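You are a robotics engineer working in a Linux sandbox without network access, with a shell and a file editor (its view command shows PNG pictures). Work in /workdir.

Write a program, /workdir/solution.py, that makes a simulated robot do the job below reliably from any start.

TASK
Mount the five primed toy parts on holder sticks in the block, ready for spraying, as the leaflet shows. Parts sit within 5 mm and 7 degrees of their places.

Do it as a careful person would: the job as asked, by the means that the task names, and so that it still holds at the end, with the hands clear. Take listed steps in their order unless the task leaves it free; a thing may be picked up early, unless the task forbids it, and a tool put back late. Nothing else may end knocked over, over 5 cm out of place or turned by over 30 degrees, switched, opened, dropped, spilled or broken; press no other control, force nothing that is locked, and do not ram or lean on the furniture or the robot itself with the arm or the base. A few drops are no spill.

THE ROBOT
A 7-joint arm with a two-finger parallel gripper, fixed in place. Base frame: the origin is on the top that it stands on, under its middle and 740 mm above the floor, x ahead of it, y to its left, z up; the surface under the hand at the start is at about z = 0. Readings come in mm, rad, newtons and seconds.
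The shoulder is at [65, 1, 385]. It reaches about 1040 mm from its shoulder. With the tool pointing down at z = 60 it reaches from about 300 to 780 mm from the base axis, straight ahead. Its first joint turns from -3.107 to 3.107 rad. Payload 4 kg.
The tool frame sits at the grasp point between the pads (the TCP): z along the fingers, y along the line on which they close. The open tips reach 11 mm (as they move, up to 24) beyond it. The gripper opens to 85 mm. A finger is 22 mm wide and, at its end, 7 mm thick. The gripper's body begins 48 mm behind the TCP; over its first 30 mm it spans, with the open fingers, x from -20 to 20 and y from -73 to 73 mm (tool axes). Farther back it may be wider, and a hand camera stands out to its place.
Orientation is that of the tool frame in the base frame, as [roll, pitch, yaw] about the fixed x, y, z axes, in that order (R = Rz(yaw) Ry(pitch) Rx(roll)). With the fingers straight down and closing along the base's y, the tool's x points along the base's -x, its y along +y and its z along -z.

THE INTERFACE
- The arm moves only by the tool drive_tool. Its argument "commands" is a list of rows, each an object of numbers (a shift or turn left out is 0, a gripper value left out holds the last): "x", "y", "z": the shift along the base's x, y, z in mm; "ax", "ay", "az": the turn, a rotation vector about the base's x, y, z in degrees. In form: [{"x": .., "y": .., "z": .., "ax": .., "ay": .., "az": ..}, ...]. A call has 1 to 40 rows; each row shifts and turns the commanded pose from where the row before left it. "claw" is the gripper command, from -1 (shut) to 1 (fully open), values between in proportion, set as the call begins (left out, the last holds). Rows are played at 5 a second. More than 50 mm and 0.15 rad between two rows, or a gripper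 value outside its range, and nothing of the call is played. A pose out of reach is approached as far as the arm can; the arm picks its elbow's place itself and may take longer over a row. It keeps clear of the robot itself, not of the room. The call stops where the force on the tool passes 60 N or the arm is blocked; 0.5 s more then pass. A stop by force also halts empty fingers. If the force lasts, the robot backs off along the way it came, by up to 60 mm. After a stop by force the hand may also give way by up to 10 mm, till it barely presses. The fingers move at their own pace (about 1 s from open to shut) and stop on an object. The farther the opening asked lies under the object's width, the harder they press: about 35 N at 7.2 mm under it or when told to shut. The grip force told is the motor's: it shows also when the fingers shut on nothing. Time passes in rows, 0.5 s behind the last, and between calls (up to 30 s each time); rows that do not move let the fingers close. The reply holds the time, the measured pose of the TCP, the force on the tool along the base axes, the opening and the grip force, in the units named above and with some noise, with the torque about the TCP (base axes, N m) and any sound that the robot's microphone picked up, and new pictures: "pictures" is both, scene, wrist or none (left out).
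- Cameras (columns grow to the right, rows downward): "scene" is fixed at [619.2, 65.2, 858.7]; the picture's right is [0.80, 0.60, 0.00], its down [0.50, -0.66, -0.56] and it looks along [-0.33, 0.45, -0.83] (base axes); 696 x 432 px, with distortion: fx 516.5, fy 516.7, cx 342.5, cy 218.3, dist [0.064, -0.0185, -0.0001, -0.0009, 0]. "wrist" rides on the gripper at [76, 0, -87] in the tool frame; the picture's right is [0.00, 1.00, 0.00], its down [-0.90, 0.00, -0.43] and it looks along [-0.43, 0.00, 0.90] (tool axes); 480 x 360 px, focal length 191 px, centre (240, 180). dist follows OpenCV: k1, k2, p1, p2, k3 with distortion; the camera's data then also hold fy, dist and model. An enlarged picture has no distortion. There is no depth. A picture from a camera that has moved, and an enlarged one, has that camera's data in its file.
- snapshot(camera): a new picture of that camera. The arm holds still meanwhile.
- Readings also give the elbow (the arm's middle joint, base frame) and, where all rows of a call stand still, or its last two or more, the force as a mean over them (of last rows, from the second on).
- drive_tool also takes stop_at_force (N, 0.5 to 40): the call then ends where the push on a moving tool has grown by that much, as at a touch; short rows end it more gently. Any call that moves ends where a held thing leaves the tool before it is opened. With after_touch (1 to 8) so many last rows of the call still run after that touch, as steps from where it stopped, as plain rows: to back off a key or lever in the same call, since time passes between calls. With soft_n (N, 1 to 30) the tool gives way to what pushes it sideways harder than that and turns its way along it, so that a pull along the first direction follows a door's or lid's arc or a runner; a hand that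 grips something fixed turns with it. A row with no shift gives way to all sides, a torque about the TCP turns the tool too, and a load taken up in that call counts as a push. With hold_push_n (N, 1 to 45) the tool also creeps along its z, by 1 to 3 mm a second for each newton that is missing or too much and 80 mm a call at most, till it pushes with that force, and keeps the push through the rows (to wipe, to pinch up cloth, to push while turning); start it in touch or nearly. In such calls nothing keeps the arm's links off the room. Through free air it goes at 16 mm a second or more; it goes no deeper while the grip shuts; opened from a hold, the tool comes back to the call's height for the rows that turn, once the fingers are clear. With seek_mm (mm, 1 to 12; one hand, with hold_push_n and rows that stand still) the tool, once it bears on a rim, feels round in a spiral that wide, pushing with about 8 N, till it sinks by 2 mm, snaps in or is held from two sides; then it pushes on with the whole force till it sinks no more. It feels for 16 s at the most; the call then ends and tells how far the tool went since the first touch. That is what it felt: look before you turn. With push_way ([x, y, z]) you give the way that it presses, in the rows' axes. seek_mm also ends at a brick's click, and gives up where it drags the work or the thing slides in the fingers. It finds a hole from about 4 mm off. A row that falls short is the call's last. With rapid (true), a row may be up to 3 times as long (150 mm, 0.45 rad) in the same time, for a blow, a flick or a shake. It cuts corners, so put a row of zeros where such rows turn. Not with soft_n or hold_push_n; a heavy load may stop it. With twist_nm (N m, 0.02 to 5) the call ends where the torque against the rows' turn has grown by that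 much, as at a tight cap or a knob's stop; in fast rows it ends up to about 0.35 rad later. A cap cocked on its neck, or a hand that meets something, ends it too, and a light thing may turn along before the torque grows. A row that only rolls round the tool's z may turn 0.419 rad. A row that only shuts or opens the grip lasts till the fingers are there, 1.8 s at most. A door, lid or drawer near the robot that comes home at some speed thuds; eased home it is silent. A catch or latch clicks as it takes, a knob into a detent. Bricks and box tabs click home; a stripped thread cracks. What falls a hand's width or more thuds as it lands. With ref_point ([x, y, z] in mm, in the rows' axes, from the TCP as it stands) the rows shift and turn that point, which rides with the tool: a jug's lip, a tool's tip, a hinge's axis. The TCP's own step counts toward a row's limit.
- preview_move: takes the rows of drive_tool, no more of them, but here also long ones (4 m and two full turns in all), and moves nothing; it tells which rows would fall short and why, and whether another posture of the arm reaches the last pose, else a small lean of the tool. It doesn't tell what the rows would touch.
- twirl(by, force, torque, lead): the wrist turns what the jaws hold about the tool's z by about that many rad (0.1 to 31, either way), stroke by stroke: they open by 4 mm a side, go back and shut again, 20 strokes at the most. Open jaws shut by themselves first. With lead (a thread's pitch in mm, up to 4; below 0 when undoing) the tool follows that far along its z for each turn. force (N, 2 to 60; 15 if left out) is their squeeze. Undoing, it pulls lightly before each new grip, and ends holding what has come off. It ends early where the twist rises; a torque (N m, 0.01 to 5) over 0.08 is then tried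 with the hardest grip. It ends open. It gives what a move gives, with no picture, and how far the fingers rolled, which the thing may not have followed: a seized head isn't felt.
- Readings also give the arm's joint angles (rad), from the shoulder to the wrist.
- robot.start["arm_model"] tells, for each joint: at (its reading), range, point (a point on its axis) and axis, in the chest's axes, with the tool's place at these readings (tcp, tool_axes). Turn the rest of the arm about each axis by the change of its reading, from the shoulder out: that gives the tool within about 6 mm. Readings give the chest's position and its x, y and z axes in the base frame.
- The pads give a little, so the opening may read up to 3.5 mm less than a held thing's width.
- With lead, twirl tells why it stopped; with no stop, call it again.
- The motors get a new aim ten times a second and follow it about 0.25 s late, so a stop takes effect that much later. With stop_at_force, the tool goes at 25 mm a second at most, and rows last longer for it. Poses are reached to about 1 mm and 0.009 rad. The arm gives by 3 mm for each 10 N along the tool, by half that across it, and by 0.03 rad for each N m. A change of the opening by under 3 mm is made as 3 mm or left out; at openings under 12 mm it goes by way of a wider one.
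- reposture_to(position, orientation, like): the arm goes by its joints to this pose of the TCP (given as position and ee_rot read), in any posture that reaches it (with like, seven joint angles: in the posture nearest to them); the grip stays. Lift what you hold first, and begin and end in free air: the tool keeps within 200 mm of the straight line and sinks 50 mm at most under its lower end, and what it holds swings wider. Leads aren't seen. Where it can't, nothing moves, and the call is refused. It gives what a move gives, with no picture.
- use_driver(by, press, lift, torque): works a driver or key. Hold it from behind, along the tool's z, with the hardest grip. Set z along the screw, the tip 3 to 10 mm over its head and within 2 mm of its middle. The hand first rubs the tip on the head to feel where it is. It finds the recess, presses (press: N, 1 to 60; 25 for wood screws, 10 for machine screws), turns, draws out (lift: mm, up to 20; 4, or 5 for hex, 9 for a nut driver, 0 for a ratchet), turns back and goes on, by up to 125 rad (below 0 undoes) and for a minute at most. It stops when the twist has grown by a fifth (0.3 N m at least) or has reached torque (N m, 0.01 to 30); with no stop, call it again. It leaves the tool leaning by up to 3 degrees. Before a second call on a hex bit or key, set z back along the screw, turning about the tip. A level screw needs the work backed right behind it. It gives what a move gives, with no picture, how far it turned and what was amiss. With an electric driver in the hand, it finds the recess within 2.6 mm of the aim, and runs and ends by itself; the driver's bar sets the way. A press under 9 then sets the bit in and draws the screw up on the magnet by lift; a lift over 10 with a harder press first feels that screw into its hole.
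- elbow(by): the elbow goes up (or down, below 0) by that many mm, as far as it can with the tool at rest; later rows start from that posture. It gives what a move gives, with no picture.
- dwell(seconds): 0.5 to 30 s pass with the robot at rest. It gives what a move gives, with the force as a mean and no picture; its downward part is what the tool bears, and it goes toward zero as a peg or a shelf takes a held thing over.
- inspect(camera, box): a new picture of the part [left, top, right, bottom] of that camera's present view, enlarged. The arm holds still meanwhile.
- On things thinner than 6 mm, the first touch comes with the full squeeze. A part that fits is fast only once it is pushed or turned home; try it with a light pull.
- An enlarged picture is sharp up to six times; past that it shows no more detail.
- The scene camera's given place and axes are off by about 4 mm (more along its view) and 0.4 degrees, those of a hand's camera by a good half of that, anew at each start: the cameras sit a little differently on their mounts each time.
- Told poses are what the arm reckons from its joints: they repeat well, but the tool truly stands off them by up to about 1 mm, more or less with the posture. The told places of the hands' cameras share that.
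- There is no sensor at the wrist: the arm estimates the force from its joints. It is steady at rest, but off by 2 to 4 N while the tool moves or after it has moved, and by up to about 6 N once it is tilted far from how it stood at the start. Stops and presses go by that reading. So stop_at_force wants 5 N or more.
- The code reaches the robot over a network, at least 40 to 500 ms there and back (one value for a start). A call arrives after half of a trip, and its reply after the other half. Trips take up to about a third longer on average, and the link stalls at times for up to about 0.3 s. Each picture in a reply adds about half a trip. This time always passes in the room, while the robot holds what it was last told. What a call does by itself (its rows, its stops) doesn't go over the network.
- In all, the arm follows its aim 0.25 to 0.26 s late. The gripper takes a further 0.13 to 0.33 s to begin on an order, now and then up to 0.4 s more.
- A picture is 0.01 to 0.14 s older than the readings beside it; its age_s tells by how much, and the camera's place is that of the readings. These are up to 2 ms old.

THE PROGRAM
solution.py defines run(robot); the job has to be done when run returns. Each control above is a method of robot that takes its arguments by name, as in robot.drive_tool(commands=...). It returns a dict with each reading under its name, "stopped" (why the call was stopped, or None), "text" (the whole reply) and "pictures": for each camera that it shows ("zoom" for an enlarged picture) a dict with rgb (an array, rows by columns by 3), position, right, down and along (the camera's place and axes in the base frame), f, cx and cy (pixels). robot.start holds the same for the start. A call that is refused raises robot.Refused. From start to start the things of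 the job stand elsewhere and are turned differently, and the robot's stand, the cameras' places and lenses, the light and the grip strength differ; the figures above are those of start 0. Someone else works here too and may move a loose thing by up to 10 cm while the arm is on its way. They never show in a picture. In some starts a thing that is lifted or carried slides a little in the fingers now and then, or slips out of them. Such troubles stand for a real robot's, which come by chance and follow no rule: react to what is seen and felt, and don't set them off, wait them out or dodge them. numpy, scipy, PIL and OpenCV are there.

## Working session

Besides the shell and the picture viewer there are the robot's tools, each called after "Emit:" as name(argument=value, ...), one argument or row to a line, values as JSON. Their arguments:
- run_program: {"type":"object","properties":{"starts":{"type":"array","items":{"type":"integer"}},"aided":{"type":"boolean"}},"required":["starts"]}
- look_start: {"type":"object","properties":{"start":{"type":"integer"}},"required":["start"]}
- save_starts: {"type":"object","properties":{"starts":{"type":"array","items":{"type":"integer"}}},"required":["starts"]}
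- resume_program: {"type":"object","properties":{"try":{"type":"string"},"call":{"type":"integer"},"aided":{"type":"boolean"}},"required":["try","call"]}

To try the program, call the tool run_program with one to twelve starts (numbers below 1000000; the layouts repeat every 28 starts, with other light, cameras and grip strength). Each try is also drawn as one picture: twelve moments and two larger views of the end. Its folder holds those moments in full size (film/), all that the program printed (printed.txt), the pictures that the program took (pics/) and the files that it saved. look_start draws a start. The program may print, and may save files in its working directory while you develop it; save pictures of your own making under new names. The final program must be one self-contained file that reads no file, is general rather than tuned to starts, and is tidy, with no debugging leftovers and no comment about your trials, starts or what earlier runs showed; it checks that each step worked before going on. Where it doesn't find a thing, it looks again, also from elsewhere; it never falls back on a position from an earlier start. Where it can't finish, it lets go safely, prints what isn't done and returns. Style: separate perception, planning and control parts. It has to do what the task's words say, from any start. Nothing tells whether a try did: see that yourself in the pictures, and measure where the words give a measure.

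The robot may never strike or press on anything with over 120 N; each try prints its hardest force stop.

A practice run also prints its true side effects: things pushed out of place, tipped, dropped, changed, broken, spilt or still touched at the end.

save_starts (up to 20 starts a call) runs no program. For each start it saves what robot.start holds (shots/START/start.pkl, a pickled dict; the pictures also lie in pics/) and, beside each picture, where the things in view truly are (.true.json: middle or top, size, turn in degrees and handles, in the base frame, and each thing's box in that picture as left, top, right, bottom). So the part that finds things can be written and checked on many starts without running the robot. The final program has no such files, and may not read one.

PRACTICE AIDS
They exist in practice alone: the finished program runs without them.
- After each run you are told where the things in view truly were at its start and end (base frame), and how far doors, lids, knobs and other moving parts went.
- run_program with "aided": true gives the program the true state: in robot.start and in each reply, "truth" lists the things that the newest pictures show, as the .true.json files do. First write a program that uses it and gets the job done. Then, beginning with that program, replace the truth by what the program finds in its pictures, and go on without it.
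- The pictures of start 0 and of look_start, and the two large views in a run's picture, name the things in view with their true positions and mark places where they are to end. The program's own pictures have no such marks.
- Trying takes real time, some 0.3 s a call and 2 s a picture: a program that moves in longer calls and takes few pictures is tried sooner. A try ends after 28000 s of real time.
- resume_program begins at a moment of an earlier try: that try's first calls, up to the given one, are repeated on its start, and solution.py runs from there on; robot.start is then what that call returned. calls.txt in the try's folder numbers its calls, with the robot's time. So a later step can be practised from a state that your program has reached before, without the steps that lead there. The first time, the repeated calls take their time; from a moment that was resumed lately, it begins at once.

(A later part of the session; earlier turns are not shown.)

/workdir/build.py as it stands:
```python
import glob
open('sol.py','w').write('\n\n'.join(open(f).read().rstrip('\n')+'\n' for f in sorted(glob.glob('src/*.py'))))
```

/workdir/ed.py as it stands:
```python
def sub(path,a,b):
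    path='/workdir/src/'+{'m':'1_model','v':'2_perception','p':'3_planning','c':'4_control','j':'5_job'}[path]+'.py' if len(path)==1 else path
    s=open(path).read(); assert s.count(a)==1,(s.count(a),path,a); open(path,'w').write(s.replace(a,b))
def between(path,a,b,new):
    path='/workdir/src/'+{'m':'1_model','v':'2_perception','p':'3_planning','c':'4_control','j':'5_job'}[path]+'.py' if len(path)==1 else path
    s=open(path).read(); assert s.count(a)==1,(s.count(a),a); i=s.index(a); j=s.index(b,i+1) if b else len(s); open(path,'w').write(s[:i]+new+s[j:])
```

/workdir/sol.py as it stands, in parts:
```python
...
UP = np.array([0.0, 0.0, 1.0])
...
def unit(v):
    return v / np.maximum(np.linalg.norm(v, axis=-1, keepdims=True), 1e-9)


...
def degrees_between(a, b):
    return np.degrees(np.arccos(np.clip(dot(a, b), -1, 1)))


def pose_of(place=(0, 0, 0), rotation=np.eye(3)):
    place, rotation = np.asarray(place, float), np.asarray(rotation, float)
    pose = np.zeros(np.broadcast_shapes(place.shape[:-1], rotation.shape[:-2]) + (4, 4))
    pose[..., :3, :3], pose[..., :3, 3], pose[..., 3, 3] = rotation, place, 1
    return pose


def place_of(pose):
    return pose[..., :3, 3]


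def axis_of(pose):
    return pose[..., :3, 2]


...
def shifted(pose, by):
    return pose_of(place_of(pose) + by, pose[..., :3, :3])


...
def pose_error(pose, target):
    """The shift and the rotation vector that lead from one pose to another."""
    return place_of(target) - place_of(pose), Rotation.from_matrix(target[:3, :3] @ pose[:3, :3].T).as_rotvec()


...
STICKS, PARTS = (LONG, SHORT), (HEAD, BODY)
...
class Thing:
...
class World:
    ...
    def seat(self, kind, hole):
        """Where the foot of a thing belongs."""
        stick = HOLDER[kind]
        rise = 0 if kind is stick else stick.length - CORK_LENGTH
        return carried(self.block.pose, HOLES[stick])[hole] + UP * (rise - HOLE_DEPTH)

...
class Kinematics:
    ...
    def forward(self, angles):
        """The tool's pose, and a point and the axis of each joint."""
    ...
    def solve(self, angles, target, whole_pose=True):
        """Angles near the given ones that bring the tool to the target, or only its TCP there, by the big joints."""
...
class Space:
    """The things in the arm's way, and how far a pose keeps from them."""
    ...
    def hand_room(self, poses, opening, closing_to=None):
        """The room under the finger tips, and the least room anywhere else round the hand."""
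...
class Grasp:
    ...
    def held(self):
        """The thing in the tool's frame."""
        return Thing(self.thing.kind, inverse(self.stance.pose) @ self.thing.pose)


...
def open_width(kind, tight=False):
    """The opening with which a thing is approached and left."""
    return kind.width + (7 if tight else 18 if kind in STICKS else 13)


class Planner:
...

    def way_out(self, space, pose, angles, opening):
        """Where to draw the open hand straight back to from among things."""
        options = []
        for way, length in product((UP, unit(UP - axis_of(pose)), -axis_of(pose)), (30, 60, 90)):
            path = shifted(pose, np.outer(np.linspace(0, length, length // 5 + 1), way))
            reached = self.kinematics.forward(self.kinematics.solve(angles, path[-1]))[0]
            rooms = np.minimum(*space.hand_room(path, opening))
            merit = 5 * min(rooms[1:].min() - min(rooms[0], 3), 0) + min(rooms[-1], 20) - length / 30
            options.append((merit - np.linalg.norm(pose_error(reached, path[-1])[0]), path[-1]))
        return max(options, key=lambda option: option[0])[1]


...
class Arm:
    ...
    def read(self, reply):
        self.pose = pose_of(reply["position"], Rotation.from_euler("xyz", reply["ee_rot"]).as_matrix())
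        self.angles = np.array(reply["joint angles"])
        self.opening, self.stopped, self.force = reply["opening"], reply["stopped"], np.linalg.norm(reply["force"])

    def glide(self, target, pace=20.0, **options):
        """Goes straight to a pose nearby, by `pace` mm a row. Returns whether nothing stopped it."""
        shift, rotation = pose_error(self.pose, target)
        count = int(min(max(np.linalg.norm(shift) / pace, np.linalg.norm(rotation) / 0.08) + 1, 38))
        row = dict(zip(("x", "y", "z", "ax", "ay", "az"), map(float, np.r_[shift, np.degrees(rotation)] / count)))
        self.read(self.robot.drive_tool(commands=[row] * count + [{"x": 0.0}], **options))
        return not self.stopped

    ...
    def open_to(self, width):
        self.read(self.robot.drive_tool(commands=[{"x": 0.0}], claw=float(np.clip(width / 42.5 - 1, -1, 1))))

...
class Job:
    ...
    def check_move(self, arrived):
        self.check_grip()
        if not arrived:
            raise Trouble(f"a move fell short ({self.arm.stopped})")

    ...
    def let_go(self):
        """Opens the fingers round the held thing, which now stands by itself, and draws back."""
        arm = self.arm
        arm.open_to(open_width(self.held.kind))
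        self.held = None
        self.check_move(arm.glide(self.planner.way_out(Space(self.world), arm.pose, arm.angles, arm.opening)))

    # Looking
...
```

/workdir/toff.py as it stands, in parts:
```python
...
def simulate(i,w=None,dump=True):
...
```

```bash
cd /workdir && sed -n 225,275p src/3_planning.py; cat dev.py; cat toff.py | head -80; cat ed.py
```

```text
        return first(self.stances(Space(world), poses, poses, held.kind.width, near, 12 * (1 - facing), in_view=6))

    def grasps(self, world, thing, near, tight):
        """Ways to take hold of a thing where it is, best first. Tight ones open less, and grip a rod anywhere."""
        kind, axis = thing.kind, axis_of(thing.pose)
        is_stick, opening = kind in STICKS, open_width(kind, tight)
        square = np.arctan2(axis[1], axis[0]) + np.pi / 2
        heading, slope, tilt = np.array(list(product(
            square + np.radians(np.arange(0, 360, 15)), np.radians([0, -8, 8, -16, 16, -24, 24] if is_stick else [0]),
            np.radians(np.arange(-70, 71, 5 if is_stick else 10))))).T
        closing = np.c_[np.cos(heading) * np.cos(slope), np.sin(heading) * np.cos(slope), np.sin(slope)]
        skew = abs(90 - degrees_between(closing, axis))
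        if is_stick:
            closing = unit(closing - np.outer(closing @ axis, axis))
        down = unit(closing * closing[:, 2:] - UP)
        z = down * np.cos(tilt)[:, None] + np.cross(closing, down) * np.sin(tilt)[:, None]
        rotation = np.stack([np.cross(closing, z), closing, z], -1)
        tip_unseen = rotation[..., 0] @ axis > 0
        extra = 3 * abs(slope) + (1.0 * tip_unseen if is_stick else skew / 15 + 0.5 * tilt ** 2)
        extra += is_stick * np.maximum(degrees_between(z, -axis) - 75, 0) / 10
        usable = skew < (7.6 if is_stick else 62)
        rotation, extra = rotation[usable], extra[usable]
        poses, costs = [], []
        for height in self.grip_heights(kind, tight):
            at = pose_of(place_of(thing.pose) + axis * height, rotation)
            depth = self.grip_depth(world, kind, at, opening)
            poses.append(shifted(at, -axis_of(at) * depth[:, None]))
            costs.append(extra + self.shallow_cost(kind, depth, rotation, axis) + abs(height - kind.waist) / 60)
        poses, costs = np.concatenate(poses), np.concatenate(costs)
        if is_stick:
            room = cork_room(kind, inverse(poses) @ thing.pose)
            costs += np.where(room > 1, np.maximum(4 - room, 0) / 3, np.inf)
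        poses, costs = poses[np.isfinite(costs)], costs[np.isfinite(costs)]
        hovers = np.concatenate([shifted(poses, UP * self.HOVER), shifted(poses, -axis_of(poses) * self.HOVER)])
        found = self.stances(Space(world, [thing]), np.concatenate([poses, poses]), hovers, opening, near,
                             np.r_[costs, costs + 1], kind.width, keep=150)
        return [Grasp(stance, thing, opening) for stance in found]

    @staticmethod
    def adjusted(world, grasp, thing):
        """A grasp's tool pose for its thing found a little off, with the finger tips still clear of the floor."""
        planned = grasp.thing
        change = pose_of(thing.middle, aligning(axis_of(planned.pose), axis_of(thing.pose))) @ pose_of(-planned.middle)
        pose = change @ grasp.stance.pose
        return shifted(pose, UP * max(1 - Space(world).hand_room(pose, grasp.opening, thing.kind.width)[0], 0))

    @staticmethod
    def grip_heights(kind, tight):
        if kind in PARTS:
            return [kind.waist]
        return np.arange(3, kind.length - 28, 5) if tight else kind.waist + np.array([-24, -12, -6, -3, 0, 3, 7])
"""Development wrapper: logs what the job does and keeps every view with the fits made on it."""
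import sys,time,pickle,traceback; sys.path.insert(0,'/workdir')
import sol, viz
from viz import *
TROUBLES=6; RESUME=None; LOG=None; T0=time.time()
def log(*a):
    print(f'{time.time()-T0:5.0f}',*a,file=LOG,flush=True)
def fmt(x):
    if isinstance(x,Thing): return f'{x.kind.name[:5]}@{x.middle.round(1)}t{degrees_between(axis_of(x.pose),UP):.1f}m{x.match:.2f}s{x.shown:.1f}'
    return str(x)
STATE={'n':0,'depth':0,'job':None}
def save(tag,views,things,others=()):
    ims=[]
    for v in views[:6]:
        im=draw(v,things,balls=()); ims.append(cv2.resize(im,(int(im.shape[1]*360/im.shape[0]),360),interpolation=cv2.INTER_AREA))
    STATE['n']+=1; name=f'o{STATE["n"]:03d}_{tag}'; mont(ims,min(len(ims),3),name+'.jpg'); return name
def wrap_fn(name,views_at):
    f=getattr(sol,name)
    def g(*a,**k):
        r=f(*a,**k); vs=a[views_at]
        extra=''
        if name in('find_held','follow'): extra='moved '+str((r.middle-a[0].middle).round(1))+f' {degrees_between(axis_of(r.pose),axis_of(a[0].pose)):.1f}deg per view '+str(np.round([match_of(r,[v]) for v in vs],2).tolist())
        tag=save(name,vs,[r]); log('   ',name,fmt(r),extra,tag)
        if name in('find_block','find_leaflet'): pickle.dump(dict(views=[pack(v) for v in vs],board=a[1].pose),open(tag+'.pkl','wb'))
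        if name=='find_held': pickle.dump(dict(kind=a[0].kind.name,pose=a[0].pose,tool=a[1],views=[pack(v) for v in vs]),open(tag+'.pkl','wb'))
        return r
    setattr(sol,name,g)
for n,i in (('find_board',0),('find_block',0),('find_leaflet',0),('identify_part',1),('follow',1),('find_held',2)): wrap_fn(n,i)
_is=sol.identify_stick
def is_(cork,views,world,others):
    r=_is(cork,views,world,others); log('    stick',cork.round(0),fmt(r[0][0]),fmt(r[1][0]),f'bonus {r[0][1]:.2f}'); return r
sol.identify_stick=is_
_rf=Job.refind_slabs
def rf_(self,views):
    b0=self.world.board; _rf(self,views); STATE['n']+=1; STATE['views']=views
    log('  board',(self.world.board.middle-b0.middle).round(1),f'{self.world.board.match:.2f}',f'o{STATE["n"]:03d}_stock.pkl')
    pickle.dump(dict(views=[pack(v) for v in views],world=pack_world(self.world)),open(f'o{STATE["n"]:03d}_stock.pkl','wb'))
Job.refind_slabs=rf_
_fit=sol.fit
def fit_(plays,views,reaches,others=()):
    before={b:b.pose.copy() for b in plays}; _fit(plays,views,reaches,others)
    if len(plays)>1:
        th=[b for b in plays if isinstance(b,Thing)]
        log('    joint',' | '.join((fmt(b) if b in th else b.name)+' d'+str((place_of(b.pose)-place_of(before[b])).round(1))+f'{np.degrees(np.linalg.norm(pose_error(b.pose,before[b])[1])):.1f}' for b in plays),save('joint',views,th))
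sol.fit=fit_
_gone=sol.has_gone
def gone_(thing,views,others):
    r=_gone(thing,views,others); looks=[match_of(thing,[v],others,slack=1.5) for v in views]
    if r or (max(l[1] for l in looks)>.75 and max(l[0] for l in looks)<.35): log('    gone?',r,fmt(thing),np.round(looks,2).tolist(),save('gone',views,[thing]))
    return r
sol.has_gone=gone_
def wrap_m(cls,name,after=None):
    f=getattr(cls,name)
    def g(self,*a,**k):
        if not after: log(name,*[fmt(x) if isinstance(x,Thing) else getattr(x,'name',x if isinstance(x,(int,float)) else '') for x in a])
        r=f(self,*a,**k)
        if after: after(self,r,*a,**k)
        return r
    setattr(cls,name,g)
for n in ('survey','get_bearings','mount','set_down','wind_up','examine_held'): wrap_m(Job,n)
wrap_m(Job,'measure_held',lambda s,r,v:s.in_doubt and log('  DOUBT'))
FORCE_EXAMINE=False; SEEN_KINDS=set()
def force(s,r,g):
    kind=g.thing.kind
    if FORCE_EXAMINE and s.held and kind not in SEEN_KINDS: SEEN_KINDS.add(kind); s.in_doubt=True
wrap_m(Job,'fetch',force)
wrap_m(Job,'take_stock',lambda s,r,again:log('  stock',[fmt(t) for t in s.world.loose],[(k[0].name[:5],k[1]) for k in s.world.mounted],save('found',STATE['views'],s.world.things)))
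_fetch=Job.fetch
def fetch_(s,g):
    log('fetch',fmt(g.thing),'open',g.opening,'due',s.is_due,'held',place_of(g.held.pose).round(0),axis_of(g.held.pose).round(2)); return _fetch(s,g)
Job.fetch=fetch_
wrap_m(Job,'nudge',lambda s,r,p:log('NUDGE',place_of(p.stance.pose).round(0),axis_of(p.stance.pose).round(2),p.shift.round(0)))
wrap_m(Arm,'settle',lambda s,r,t:r or log('  UNSETTLED',pose_error(s.pose,t),s.force,s.angles))
wrap_m(Job,'travel',lambda s,r,st:log(f'  travel cost {st.cost:.1f} tilt {degrees_between(axis_of(st.pose),-UP):.0f}',s.arm.angles))
wrap_m(Job,'push_home',lambda s,r,mouth,seat:log('  push',r,'foot-seat',(place_of(s.carried_thing().pose)-seat).round(1),'F',STATE['last'].get('force')))
wrap_m(Job,'book',lambda s,r,t,hole:log('  book',t.kind.name,hole,(t.kind,hole) in s.world.mounted,(t.middle-s.world.seat(t.kind,hole)-UP*t.kind.waist).round(1),f'{degrees_between(axis_of(t.pose),UP):.1f}'))
DROPS={}; TRIP=[0]
def inject(name,where):
    f=getattr(Job,name)
    def g(self,*a,**k):
        d=DROPS.get(TRIP[0])
        if where=='pick': TRIP[0]+=1; r=f(self,*a,**k); d=DROPS.get(TRIP[0])
        if d and d[0]==where and self.held:
            del DROPS[TRIP[0]]; log('INJECT DROP',d); STATE['dropped']=self.held.kind
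            to=np.array(d[1],float)@(self.world.block.pose[:3,:3].T if where=='seat' else np.eye(3))
            self.arm.glide(shifted(self.arm.pose,to))
            if len(d)>2: self.arm.glide(turned_about(self.arm.pose,place_of(self.arm.pose),self.arm.pose[:3,1]*d[2]))
            self.arm.open_to(open_width(self.held.kind)); self.arm.open_to(0); self.check_grip()
        return r if where=='pick' else f(self,*a,**k)
    setattr(Job,name,g)
inject('fetch','pick'); inject('sight_seat','seat')
FORCE_PUSH=False
_cg=Planner.choose_grasp
def cg_(s,w,things,near,may_mount=True,tight=False):
    if FORCE_PUSH and STATE.get('dropped') and len(things)<=1 and things and things[0].kind is STATE['dropped']: return None
    if FORCE_PUSH and STATE.get('dropped') and not may_mount: return None
    return _cg(s,w,things,near,may_mount,tight)
Planner.choose_grasp=cg_
wrap_m(Job,'nudge',lambda s,r,p:STATE.pop('dropped',None))
_sab=sol.sticks_at_block
def sab_(kind,views,world,others):
    r=_sab(kind,views,world,others); log('    at_block',[fmt(t) for t in r[:3]],save('at_block',views,r[:3])); return r
sol.sticks_at_block=sab_
class Spy:
    def __init__(s,r): s.r=r; s.start=r.start; s.Refused=r.Refused; s.n=0
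    def __getattr__(s,name):
        f=getattr(s.r,name)
        def g(**k):
            s.n+=1
            try: r=f(**k)
            except s.r.Refused as e: log(f'   #{s.n} REFUSED',name,str(e)[:200]); raise
            if 'position' in r:
                STATE['last']=r
                keys=('time_s','position','ee_rot','force','ft_torque','opening','grasp_force','joint angles','elbow','chest','joints allow')
                extra=[l for l in r['text'].split('\n') if l and not l.startswith(keys)] if name!='snapshot' else []
                extra=[l for l in extra if not l.startswith(('mean force','stopped in','stops so far'))]
                if r['stopped'] or 'claw' in k or extra or max(map(abs,r['force']))>9: log(f'   #{s.n} {name} t{r["time_s"]:.0f}',r['position'],'open',r['opening'],'F',r['force'],(r['stopped'] or '')[:70],' '.join(l for l in extra if not l.startswith(('mean force','stopped in')))[:200])
            return r
        return g
def run(robot):
    global LOG,T0
    LOG=open('log.txt','w'); T0=time.time(); said=[]
    def say(*a): log('PRINT',*a); said.append(' '.join(map(str,a)))
    sol.print=say; Job.MOST_TROUBLES=TROUBLES
    try:
        spy=Spy(robot)
        if RESUME:
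            now=spy.start; spy.start=pickle.load(open(f'/workdir/shots/{RESUME[0]}/start.pkl','rb')); j=Job(spy); j.arm.read(now)
            d=pickle.load(open('/workdir/runs/'+RESUME[1],'rb')); j.world=unpack_world(d['world']); j.calibrated=True
            j.eyes.wrist.pose,j.eyes.scene.pose=d['views'][0]['cam'][1],d['views'][1]['cam'][1]
            for k in j.world.mounted: j.mountings[k]=1
            j.run()
        else: sol.run(spy)
    except Exception: log(traceback.format_exc()); print(traceback.format_exc()[-600:])
    print('; '.join(s for s in said if not s.startswith('Mounted')),f'[{time.time()-T0:.0f}s]')
_rk=sol.racked
def rk_(thing,views,world,others):
    r=_rk(thing,views,world,others)
    if thing.kind in STICKS: log('    racked',fmt(thing),'->',fmt(r) if r is not thing else 'same')
    return r
sol.racked=rk_
import json,pickle,time,sys,numpy as np
from sol import *
np.set_printoptions(precision=2,suppress=True,linewidth=170)
NAMES={'long holder stick':LONG,'short holder stick':SHORT,'primed toy head':HEAD,'primed toy body':BODY}
def truth_of(i):
    a=json.load(open(f'/workdir/shots/{i}/pics/000_scene.true.json'))['things']; b=json.load(open(f'/workdir/shots/{i}/pics/000_wrist.true.json'))['things']
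    return a+[x for x in b if x['name'] not in [y['name'] for y in a]]
def world_of(t,s=None):
    g=lambda n:[x for x in t if n in x['name']]
    L=sorted(g('long'),key=lambda x:0); ya=np.radians(L[0]['yaw']-90); d=np.array([np.cos(ya),np.sin(ya),0])
    c=np.mean([x['centre'] for x in L],0)+210*d; c[2]=12
    w=World(Thing(BOARD,pose_of(c,yawed(ya))))
    w.rack=np.eye(4)
    b=g('block')[0]; w.block=Thing(BLOCK,pose_of(np.add(b['centre'],[0,0,20]),yawed(np.radians(b['yaw']))))
    if g('leaflet'):
        l=g('leaflet')[0]; R=yawed(np.radians(l['yaw'])); w.leaflet=Thing(LEAFLET,pose_of(np.array(l['centre'])*[1,1,0]-R[:,1]*96.5,R))
    elif s:
        w.leaflet=find_leaflet([View(s['pictures']['scene'],Camera('scene'))],w.board)
    for x in t:
        k=NAMES.get(x['name'])
        if k in STICKS:
            w.loose.append(Thing(k,pose_of(np.array(x['centre'])+d*k.length/2,aligning(UP,-d))))
        elif k:
            ax=UP if not x['tilt'] else yawed(np.radians(x['yaw']))@turn([0,np.radians(x['tilt']),0])@UP
            w.loose.append(Thing(k,pose_of(np.array(x['centre'])-ax*k.length/2,aligning(UP,ax))))
    return w
SHOW=False
def simulate(i,w=None,dump=True):
    s=pickle.load(open(f'/workdir/shots/{i}/start.pkl','rb')); K=Kinematics(s); P=Planner(K,Lens(s['pictures']['scene'],Camera('scene'))); w=w or world_of(truth_of(i),s); q=np.array(s['joint angles'])
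    t0=time.time(); out=[]
    q=P.viewpoint(Space(w),w.board.middle,450,yaw_of(w.board.pose)+np.array([0,np.pi]),0,q).angles
    def route(tag,*a):
        r=P.route(Space(w,ground=UNDER_PART_HEIGHT),*a)
        if not r:
            out.append(tag)
            if dump: print(tag,i,a[0],a[1],P.room_along(Space(w),np.array(a[:2]),a[2],a[3] if len(a)>3 else None))
        return r
    for trip in range(16):
        at={t.kind for t in w.loose}; kind=next((k for k in KIT if k in at and w.free_holes(k)),None)
        if not kind: break
        g=P.choose_grasp(w,[t for t in w.loose if t.kind is kind],q)
        if not g:
            out.append(f'{kind.name[0].upper()}-NOGRASP'); w.loose.remove(next(t for t in w.loose if t.kind is kind)); continue
        route('NOR1',q,g.stance.angles,open_width(kind))
        w.loose.remove(g.thing); held=g.held
        q0=K.solve(g.stance.angles,shifted(g.stance.pose,UP*12)); lift=place_of(g.stance.hover)-place_of(g.stance.pose)-UP*2
        sh=P.lift_off(w,held,q0,lift); q1=K.solve(q0,shifted(g.stance.pose,UP*12+sh))
        yy=lambda p:carried(inverse(w.board.pose),[p])[0][1]
        out.append(f'y{yy(g.thing.middle):.0f}>{yy(g.thing.middle+sh):.0f}')
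        hole,st=P.delivery(w,held,q1,True)
        r=route('NOR2',q1,st.angles,kind.width,held)
        if r:
            pts=np.concatenate([np.linspace(a,b,12) for a,b in zip([q1]+r,r)]); pp=place_of(K.forward(pts)[0]); out.append(f'<{len(r)},{max(abs(yy(p)) for p in pp):.0f},{pp[:,2].max():.0f}>')
        out.append(f"{kind.name[0].upper()}{hole if hole is not None else 'SET'}:{g.stance.cost:.1f}+{st.cost:.1f}({degrees_between(axis_of(g.stance.pose),-UP):.0f}/{degrees_between(axis_of(st.pose),-UP):.0f})")
        q=st.angles
        if SHOW:
            t1=time.time(); sh=P.showing(w,held,q); out.append('NOSHOW' if not sh else f'[{sh.cost:.1f}]')
            if sh: route('NOR3',q,sh.angles,kind.width,held)
        if hole is None: w.loose.append(Thing(kind,st.pose@held.pose))
        else: w.mounted[kind,hole]=Thing(kind,pose_of(w.seat(kind,hole)))
    print(i,f'{time.time()-t0:.0f}s',' '.join(out),flush=True)
if __name__=='__main__':
  for i in map(int,sys.argv[1:]): simulate(i)
def sub(path,a,b):
    path='/workdir/src/'+{'m':'1_model','v':'2_perception','p':'3_planning','c':'4_control','j':'5_job'}[path]+'.py' if len(path)==1 else path
    s=open(path).read(); assert s.count(a)==1,(s.count(a),path,a); open(path,'w').write(s.replace(a,b))
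def between(path,a,b,new):
    path='/workdir/src/'+{'m':'1_model','v':'2_perception','p':'3_planning','c':'4_control','j':'5_job'}[path]+'.py' if len(path)==1 else path
    s=open(path).read(); assert s.count(a)==1,(s.count(a),a); i=s.index(a); j=s.index(b,i+1) if b else len(s); open(path,'w').write(s[:i]+new+s[j:])
```

```bash
cd /workdir && cp -r src src_bak7 && cat > e12.py <<'EOF'
from ed import *
between('p','    def way_out(self',None,'''    def way_out(self, space, pose, angles, kind):
        """How far to open the hand round a thing, and where to draw it straight back to."""
        back, options = -axis_of(pose), []
        for wider, way, length in product((0, 10), (UP, unit(UP + back), back, unit(back * [1, 1, 0])), (30, 60, 90)):
            opening = open_width(kind) + wider
            path = shifted(pose, np.outer(np.linspace(0, length, length // 5 + 1), way))
            reached = self.kinematics.forward(self.kinematics.solve(angles, path[-1]))[0]
            rooms = np.minimum(*space.hand_room(path, opening))
            cost = (np.maximum(7 - rooms, 0) ** 2).sum() / 5 + max(20 - rooms[-1], 0) + length / 30 + wider / 20
            options.append((cost + np.linalg.norm(pose_error(reached, path[-1])[0]), opening, path[-1]))
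        return min(options, key=lambda option: option[0])[1:]
''')
sub('j','''        arm = self.arm
        arm.open_to(open_width(self.held.kind))
        self.held = None
        self.check_move(arm.glide(self.planner.way_out(Space(self.world), arm.pose, arm.angles, arm.opening)))
''','''        opening, clear = self.planner.way_out(Space(self.world), self.arm.pose, self.arm.angles, self.held.kind)
        self.arm.open_to(opening)
        self.held = None
        self.check_move(self.arm.glide(clear))
''')
EOF
python3 e12.py && python3 build.py && python3 - <<'EOF'
s=open('/workdir/toff.py').read()
if 'way_out' not in s:
    s=s.replace("""        else: w.mounted[kind,hole]=Thing(kind,pose_of(w.seat(kind,hole)))
""","""        else: w.mounted[kind,hole]=Thing(kind,pose_of(w.seat(kind,hole)))
        if WAY:
            qs=K.solve(st.angles,st.pose); op,cl=P.way_out(Space(w),st.pose,qs,kind); d=place_of(cl)-place_of(st.pose)
            path=shifted(st.pose,np.outer(np.linspace(0,1,20),d)); tips,rm=Space(w).hand_room(path,op)
            WAYS.append(f"{kind.name[0]}{degrees_between(axis_of(st.pose),-UP):.0f}:o{op:.0f},a{degrees_between(unit(d),UP):.0f},l{np.linalg.norm(d):.0f},r{rm.min():.1f}/{rm[-1]:.0f}")
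""").replace("SHOW=False","SHOW=False; WAY=False; WAYS=[]").replace("    print(i,f'{time.time()-t0:.0f}s',' '.join(out),flush=True)","    print(i,f'{time.time()-t0:.0f}s',' '.join(WAYS if WAY else out),flush=True); WAYS.clear()")
    open('/workdir/toff.py','w').write(s)
EOF
ls shots | tr '\n' ' '; export OMP_NUM_THREADS=1; (python3 -c "
import toff; toff.WAY=True
for i in (0,2,3,4,5,6,7): toff.simulate(i)" &  python3 -c "
import toff; toff.WAY=True
for i in (8,9,10,11,12,13,14): toff.simulate(i)"; wait)
```

```text
0 1 10 11 12 13 14 15 16 17 18 19 2 20 21 22 23 24 25 26 27 3 4 5 6 7 8 9 8 27s l55:o26,a55,l60,r8.5/32 l55:o36,a90,l30,r13.4/23 l40:o36,a90,l30,r8.0/22 s50:o36,a50,l60,r7.0/33 s45:o36,a45,l60,r4.6/30 b10:o54,a10,l60,r6.5/27 b0:o54,a0,l60,r6.0/22 h10:o58,a10,l60,r6.5/34 h20:o58,a20,l60,r6.5/36 h68:o68,a34,l60,r8.4/27
0 36s l60:o36,a90,l30,r10.1/23 l70:o36,a70,l30,r13.7/20 l75:o26,a37,l60,r7.0/28 s45:o36,a23,l60,r8.8/23 s45:o36,a22,l60,r9.0/27 b10:o54,a10,l60,r6.5/27 b0:o54,a0,l60,r6.5/23 h0:o58,a0,l60,r6.5/33 h10:o58,a10,l60,r6.5/34 h0:o58,a0,l60,r6.5/33
9 23s l60:o36,a90,l30,r13.7/23 l45:o36,a90,l30,r9.6/22 l25:o36,a90,l30,r-2.0/22 s55:o36,a27,l60,r8.8/26 s40:o36,a20,l60,r8.8/24 b20:o54,a20,l60,r6.5/28 b0:o54,a0,l60,r6.5/23 h20:o58,a20,l60,r6.5/36 h0:o58,a0,l60,r6.5/33 h10:o58,a10,l60,r6.5/34
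2 23s l55:o26,a55,l60,r8.7/31 l50:o36,a90,l30,r11.4/23 l65:o26,a65,l60,r8.7/36 s60:o36,a30,l60,r8.8/26 s55:o36,a28,l60,r8.8/25 b0:o54,a0,l60,r6.5/25 b40:o54,a40,l60,r6.5/34 h0:o58,a0,l60,r6.5/33 h0:o58,a0,l60,r6.5/33 h50:o68,a50,l30,r11.5/21
10 35s l50:o36,a90,l30,r11.4/23 l45:o36,a90,l30,r9.6/19 l45:o26,a45,l60,r5.7/24 s45:o36,a23,l60,r8.8/23 s45:o36,a22,l60,r8.8/25 b30:o54,a30,l60,r6.5/31 b0:o54,a0,l60,r6.5/22 h0:o58,a0,l60,r6.5/33 h20:o58,a20,l60,r6.5/36 h30:o68,a30,l30,r11.5/20
3 44s l75:o36,a75,l30,r12.5/20 l80:o26,a80,l60,r8.7/21 l85:o26,a43,l60,r8.7/26 s70:o36,a35,l60,r6.8/21 s75:o36,a38,l60,r5.8/23 b20:o54,a20,l60,r6.5/28 b57:o54,a57,l60,r6.2/33 h10:o58,a10,l60,r6.5/34 h10:o58,a10,l60,r6.5/34 h10:o58,a10,l60,r6.5/34
11 24s l55:o26,a90,l60,r8.5/27 l50:o36,a90,l30,r11.4/23 l45:o36,a90,l30,r9.6/22 s60:o36,a30,l60,r5.4/20 s60:o36,a30,l60,r8.8/26 b30:o54,a30,l60,r6.5/31 b30:o54,a30,l60,r6.5/31 h10:o58,a10,l60,r6.5/34 h20:o58,a20,l60,r6.5/36 h30:o68,a30,l30,r11.5/20
4 39s l60:o36,a90,l30,r13.7/23 l60:o36,a90,l30,r13.7/23 l35:o36,a90,l30,r6.0/21 s55:o36,a27,l60,r8.8/26 s40:o36,a20,l60,r8.8/22 b10:o54,a10,l60,r6.5/27 b0:o54,a0,l60,r6.5/22 h10:o58,a10,l60,r6.5/34 h10:o58,a10,l60,r6.5/34 h20:o58,a20,l60,r6.5/36
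12 45s l75:o36,a75,l30,r12.1/20 l75:o36,a75,l30,r13.7/22 l80:o26,a40,l60,r8.7/22 s70:o36,a35,l60,r8.7/25 s75:o36,a38,l60,r8.7/29 b20:o54,a20,l60,r6.5/28 b30:o54,a30,l60,r6.5/31 h20:o58,a20,l60,r6.5/36 h20:o58,a20,l60,r6.5/36 h86:o68,a43,l60,r7.9/26
5 40s l55:o26,a55,l60,r8.7/24 l50:o36,a25,l90,r9.5/36 l40:o36,a20,l90,r9.0/37 s50:o36,a25,l60,r8.8/24 s55:o36,a28,l60,r8.8/26 b20:o54,a20,l60,r6.5/28 b50:o54,a50,l60,r6.5/36 h10:o58,a10,l60,r6.5/34 h10:o58,a10,l60,r6.5/34 h10:o58,a10,l60,r6.5/34
13 35s l55:o36,a90,l30,r13.4/23 l45:o36,a90,l30,r9.6/22 l25:o36,a90,l30,r-2.0/22 s40:o36,a20,l60,r8.8/22 s55:o36,a28,l60,r9.0/27 b0:o54,a0,l60,r6.5/25 b30:o54,a30,l60,r6.5/31 h10:o58,a10,l60,r6.5/34 h20:o58,a20,l60,r6.5/36 h30:o68,a30,l30,r11.5/20
14 24s l55:o26,a90,l60,r8.7/23 l50:o36,a90,l30,r11.4/23 l75:o36,a38,l60,r10.1/26 s50:o36,a25,l60,r8.8/23 s45:o36,a22,l60,r8.2/21 b10:o54,a10,l60,r6.5/27 b40:o54,a40,l60,r6.5/34 h20:o58,a20,l60,r6.5/36 h10:o58,a10,l60,r6.5/34 h20:o58,a20,l60,r6.5/36
6 43s l65:o36,a90,l30,r13.7/23 l75:o36,a75,l30,r9.5/20 l75:o26,a75,l60,r8.7/28 s60:o36,a30,l60,r8.8/26 s70:o36,a35,l60,r8.7/28 b10:o54,a10,l60,r6.5/27 b0:o54,a0,l60,r6.5/23 h0:o58,a0,l60,r6.5/33 h10:o58,a10,l60,r6.5/34 h17:o58,a17,l60,r6.5/36
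7 39s l60:o36,a90,l30,r13.7/23 l55:o36,a90,l30,r13.4/23 l50:o36,a25,l90,r9.5/41 s45:o36,a22,l60,r8.8/23 s60:o36,a30,l60,r8.6/26 b0:o54,a0,l60,r6.5/22 b10:o54,a5,l60,r6.5/24 h0:o58,a0,l60,r6.5/33 h0:o58,a0,l60,r6.5/33 h20:o58,a20,l60,r6.5/36
```

```bash
cd /workdir && grep -n "def way_out" -A12 sol.py && cat > t23.py <<'EOF'
import toff,sol,sys
from sol import *
orig=Planner.way_out
def wo(self,space,pose,angles,kind):
    r=orig(self,space,pose,angles,kind)
    if kind in STICKS and degrees_between(axis_of(pose),-UP)<42:
        back=-axis_of(pose); print(kind.name,'tilt',degrees_between(axis_of(pose),-UP))
        for wider,way in product((0,10),(UP,unit(UP+back),back,unit(back*[1,1,0]))):
            path=shifted(pose,np.outer(np.linspace(0,90,19),way))
            print('  ',wider,way.round(2),np.minimum(*space.hand_room(path,open_width(kind)+wider)).round(0).astype(int))
    return r
Planner.way_out=wo
toff.WAY=True
toff.simulate(9)
EOF
OMP_NUM_THREADS=1 python3 t23.py
```

```text
1531:    def way_out(self, space, pose, angles, kind):
1532-        """How far to open the hand round a thing, and where to draw it straight back to."""
1533-        back, options = -axis_of(pose), []
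1534-        for wider, way, length in product((0, 10), (UP, unit(UP + back), back, unit(back * [1, 1, 0])), (30, 60, 90)):
1535-            opening = open_width(kind) + wider
1536-            path = shifted(pose, np.outer(np.linspace(0, length, length // 5 + 1), way))
1537-            reached = self.kinematics.forward(self.kinematics.solve(angles, path[-1]))[0]
1538-            rooms = np.minimum(*space.hand_room(path, opening))
1539-            cost = (np.maximum(7 - rooms, 0) ** 2).sum() / 5 + max(20 - rooms[-1], 0) + length / 30 + wider / 20
1540-            options.append((cost + np.linalg.norm(pose_error(reached, path[-1])[0]), opening, path[-1]))
1541-        return min(options, key=lambda option: option[0])[1:]
1542-
1543-
long stick tilt 24.999999999999957
   0 [0. 0. 1.] [-2 -2 -1  1  2  2  3  4  4  4  4  4  5  6  6  8 11 14 18]
   0 [-0.04 -0.21  0.98] [-2 -2  0  1  3  3  4  4  4  4  4  5  6  6  8 12 15 20 24]
   0 [-0.07 -0.42  0.91] [-2 -1  1  2  4  6  7  8  8  8  8  9 11 14 15 18 22 25 29]
   0 [-0.17 -0.98  0.  ] [-2  1  5  9 12 15 19 21 23 25 27 30 31 30 26 22 18 14 11]
   10 [0. 0. 1.] [-2 -2  0  4  7  8  8  9  9  9  9  9 10 11 11 13 15 18 22]
   10 [-0.04 -0.21  0.98] [-2 -2  1  5  7  8  9  9  9  9  9 10 11 11 13 16 19 23 27]
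   10 [-0.07 -0.42  0.91] [-2 -1  2  6  8 10 11 12 12 12 12 13 15 17 19 22 25 28 32]
   10 [-0.17 -0.98  0.  ] [-2  1  5 10 14 19 20 21 24 26 28 30 32 31 28 24 20 17 14]
short stick tilt 39.999999999999986
   0 [0. 0. 1.] [ 2  5  4  4  4  4  4  4  5  6  7  9 12 15 19 22 24 26 28]
   0 [-0.29 -0.18  0.94] [ 2  5  5  4  4  4  5  6  7  9 13 16 20 25 29 33 38 41 44]
   0 [-0.55 -0.34  0.77] [ 2  6  6  6  6  6  8 11 14 17 20 24 27 32 36 40 45 50 54]
   0 [-0.85 -0.53  0.  ] [ 2  2  2  2  2  2  2  2  4  7 10 12 12 13 15 17 21 24 27]
   10 [0. 0. 1.] [ 3  8  9  9  9  9  9 10 10 11 12 14 16 17 17 18 20 22 25]
   10 [-0.29 -0.18  0.94] [ 3  8  9  9  9  9 10 11 12 14 17 20 24 28 32 34 36 39 41]
   10 [-0.55 -0.34  0.77] [ 3  7 11 11 11 11 12 15 18 20 23 27 30 34 38 43 47 52 56]
   10 [-0.85 -0.53  0.  ] [ 3  3  3  3  3  3  3  3  3  5  9 11 12 13 15 17 21 24 27]
9 27s l60:o36,a90,l30,r13.7/23 l45:o36,a90,l30,r9.6/22 l25:o36,a90,l30,r-2.0/22 s55:o36,a27,l60,r8.8/26 s40:o36,a20,l60,r8.8/24 b20:o54,a20,l60,r6.5/28 b0:o54,a0,l60,r6.5/23 h20:o58,a20,l60,r6.5/36 h0:o58,a0,l60,r6.5/33 h10:o58,a10,l60,r6.5/34
```

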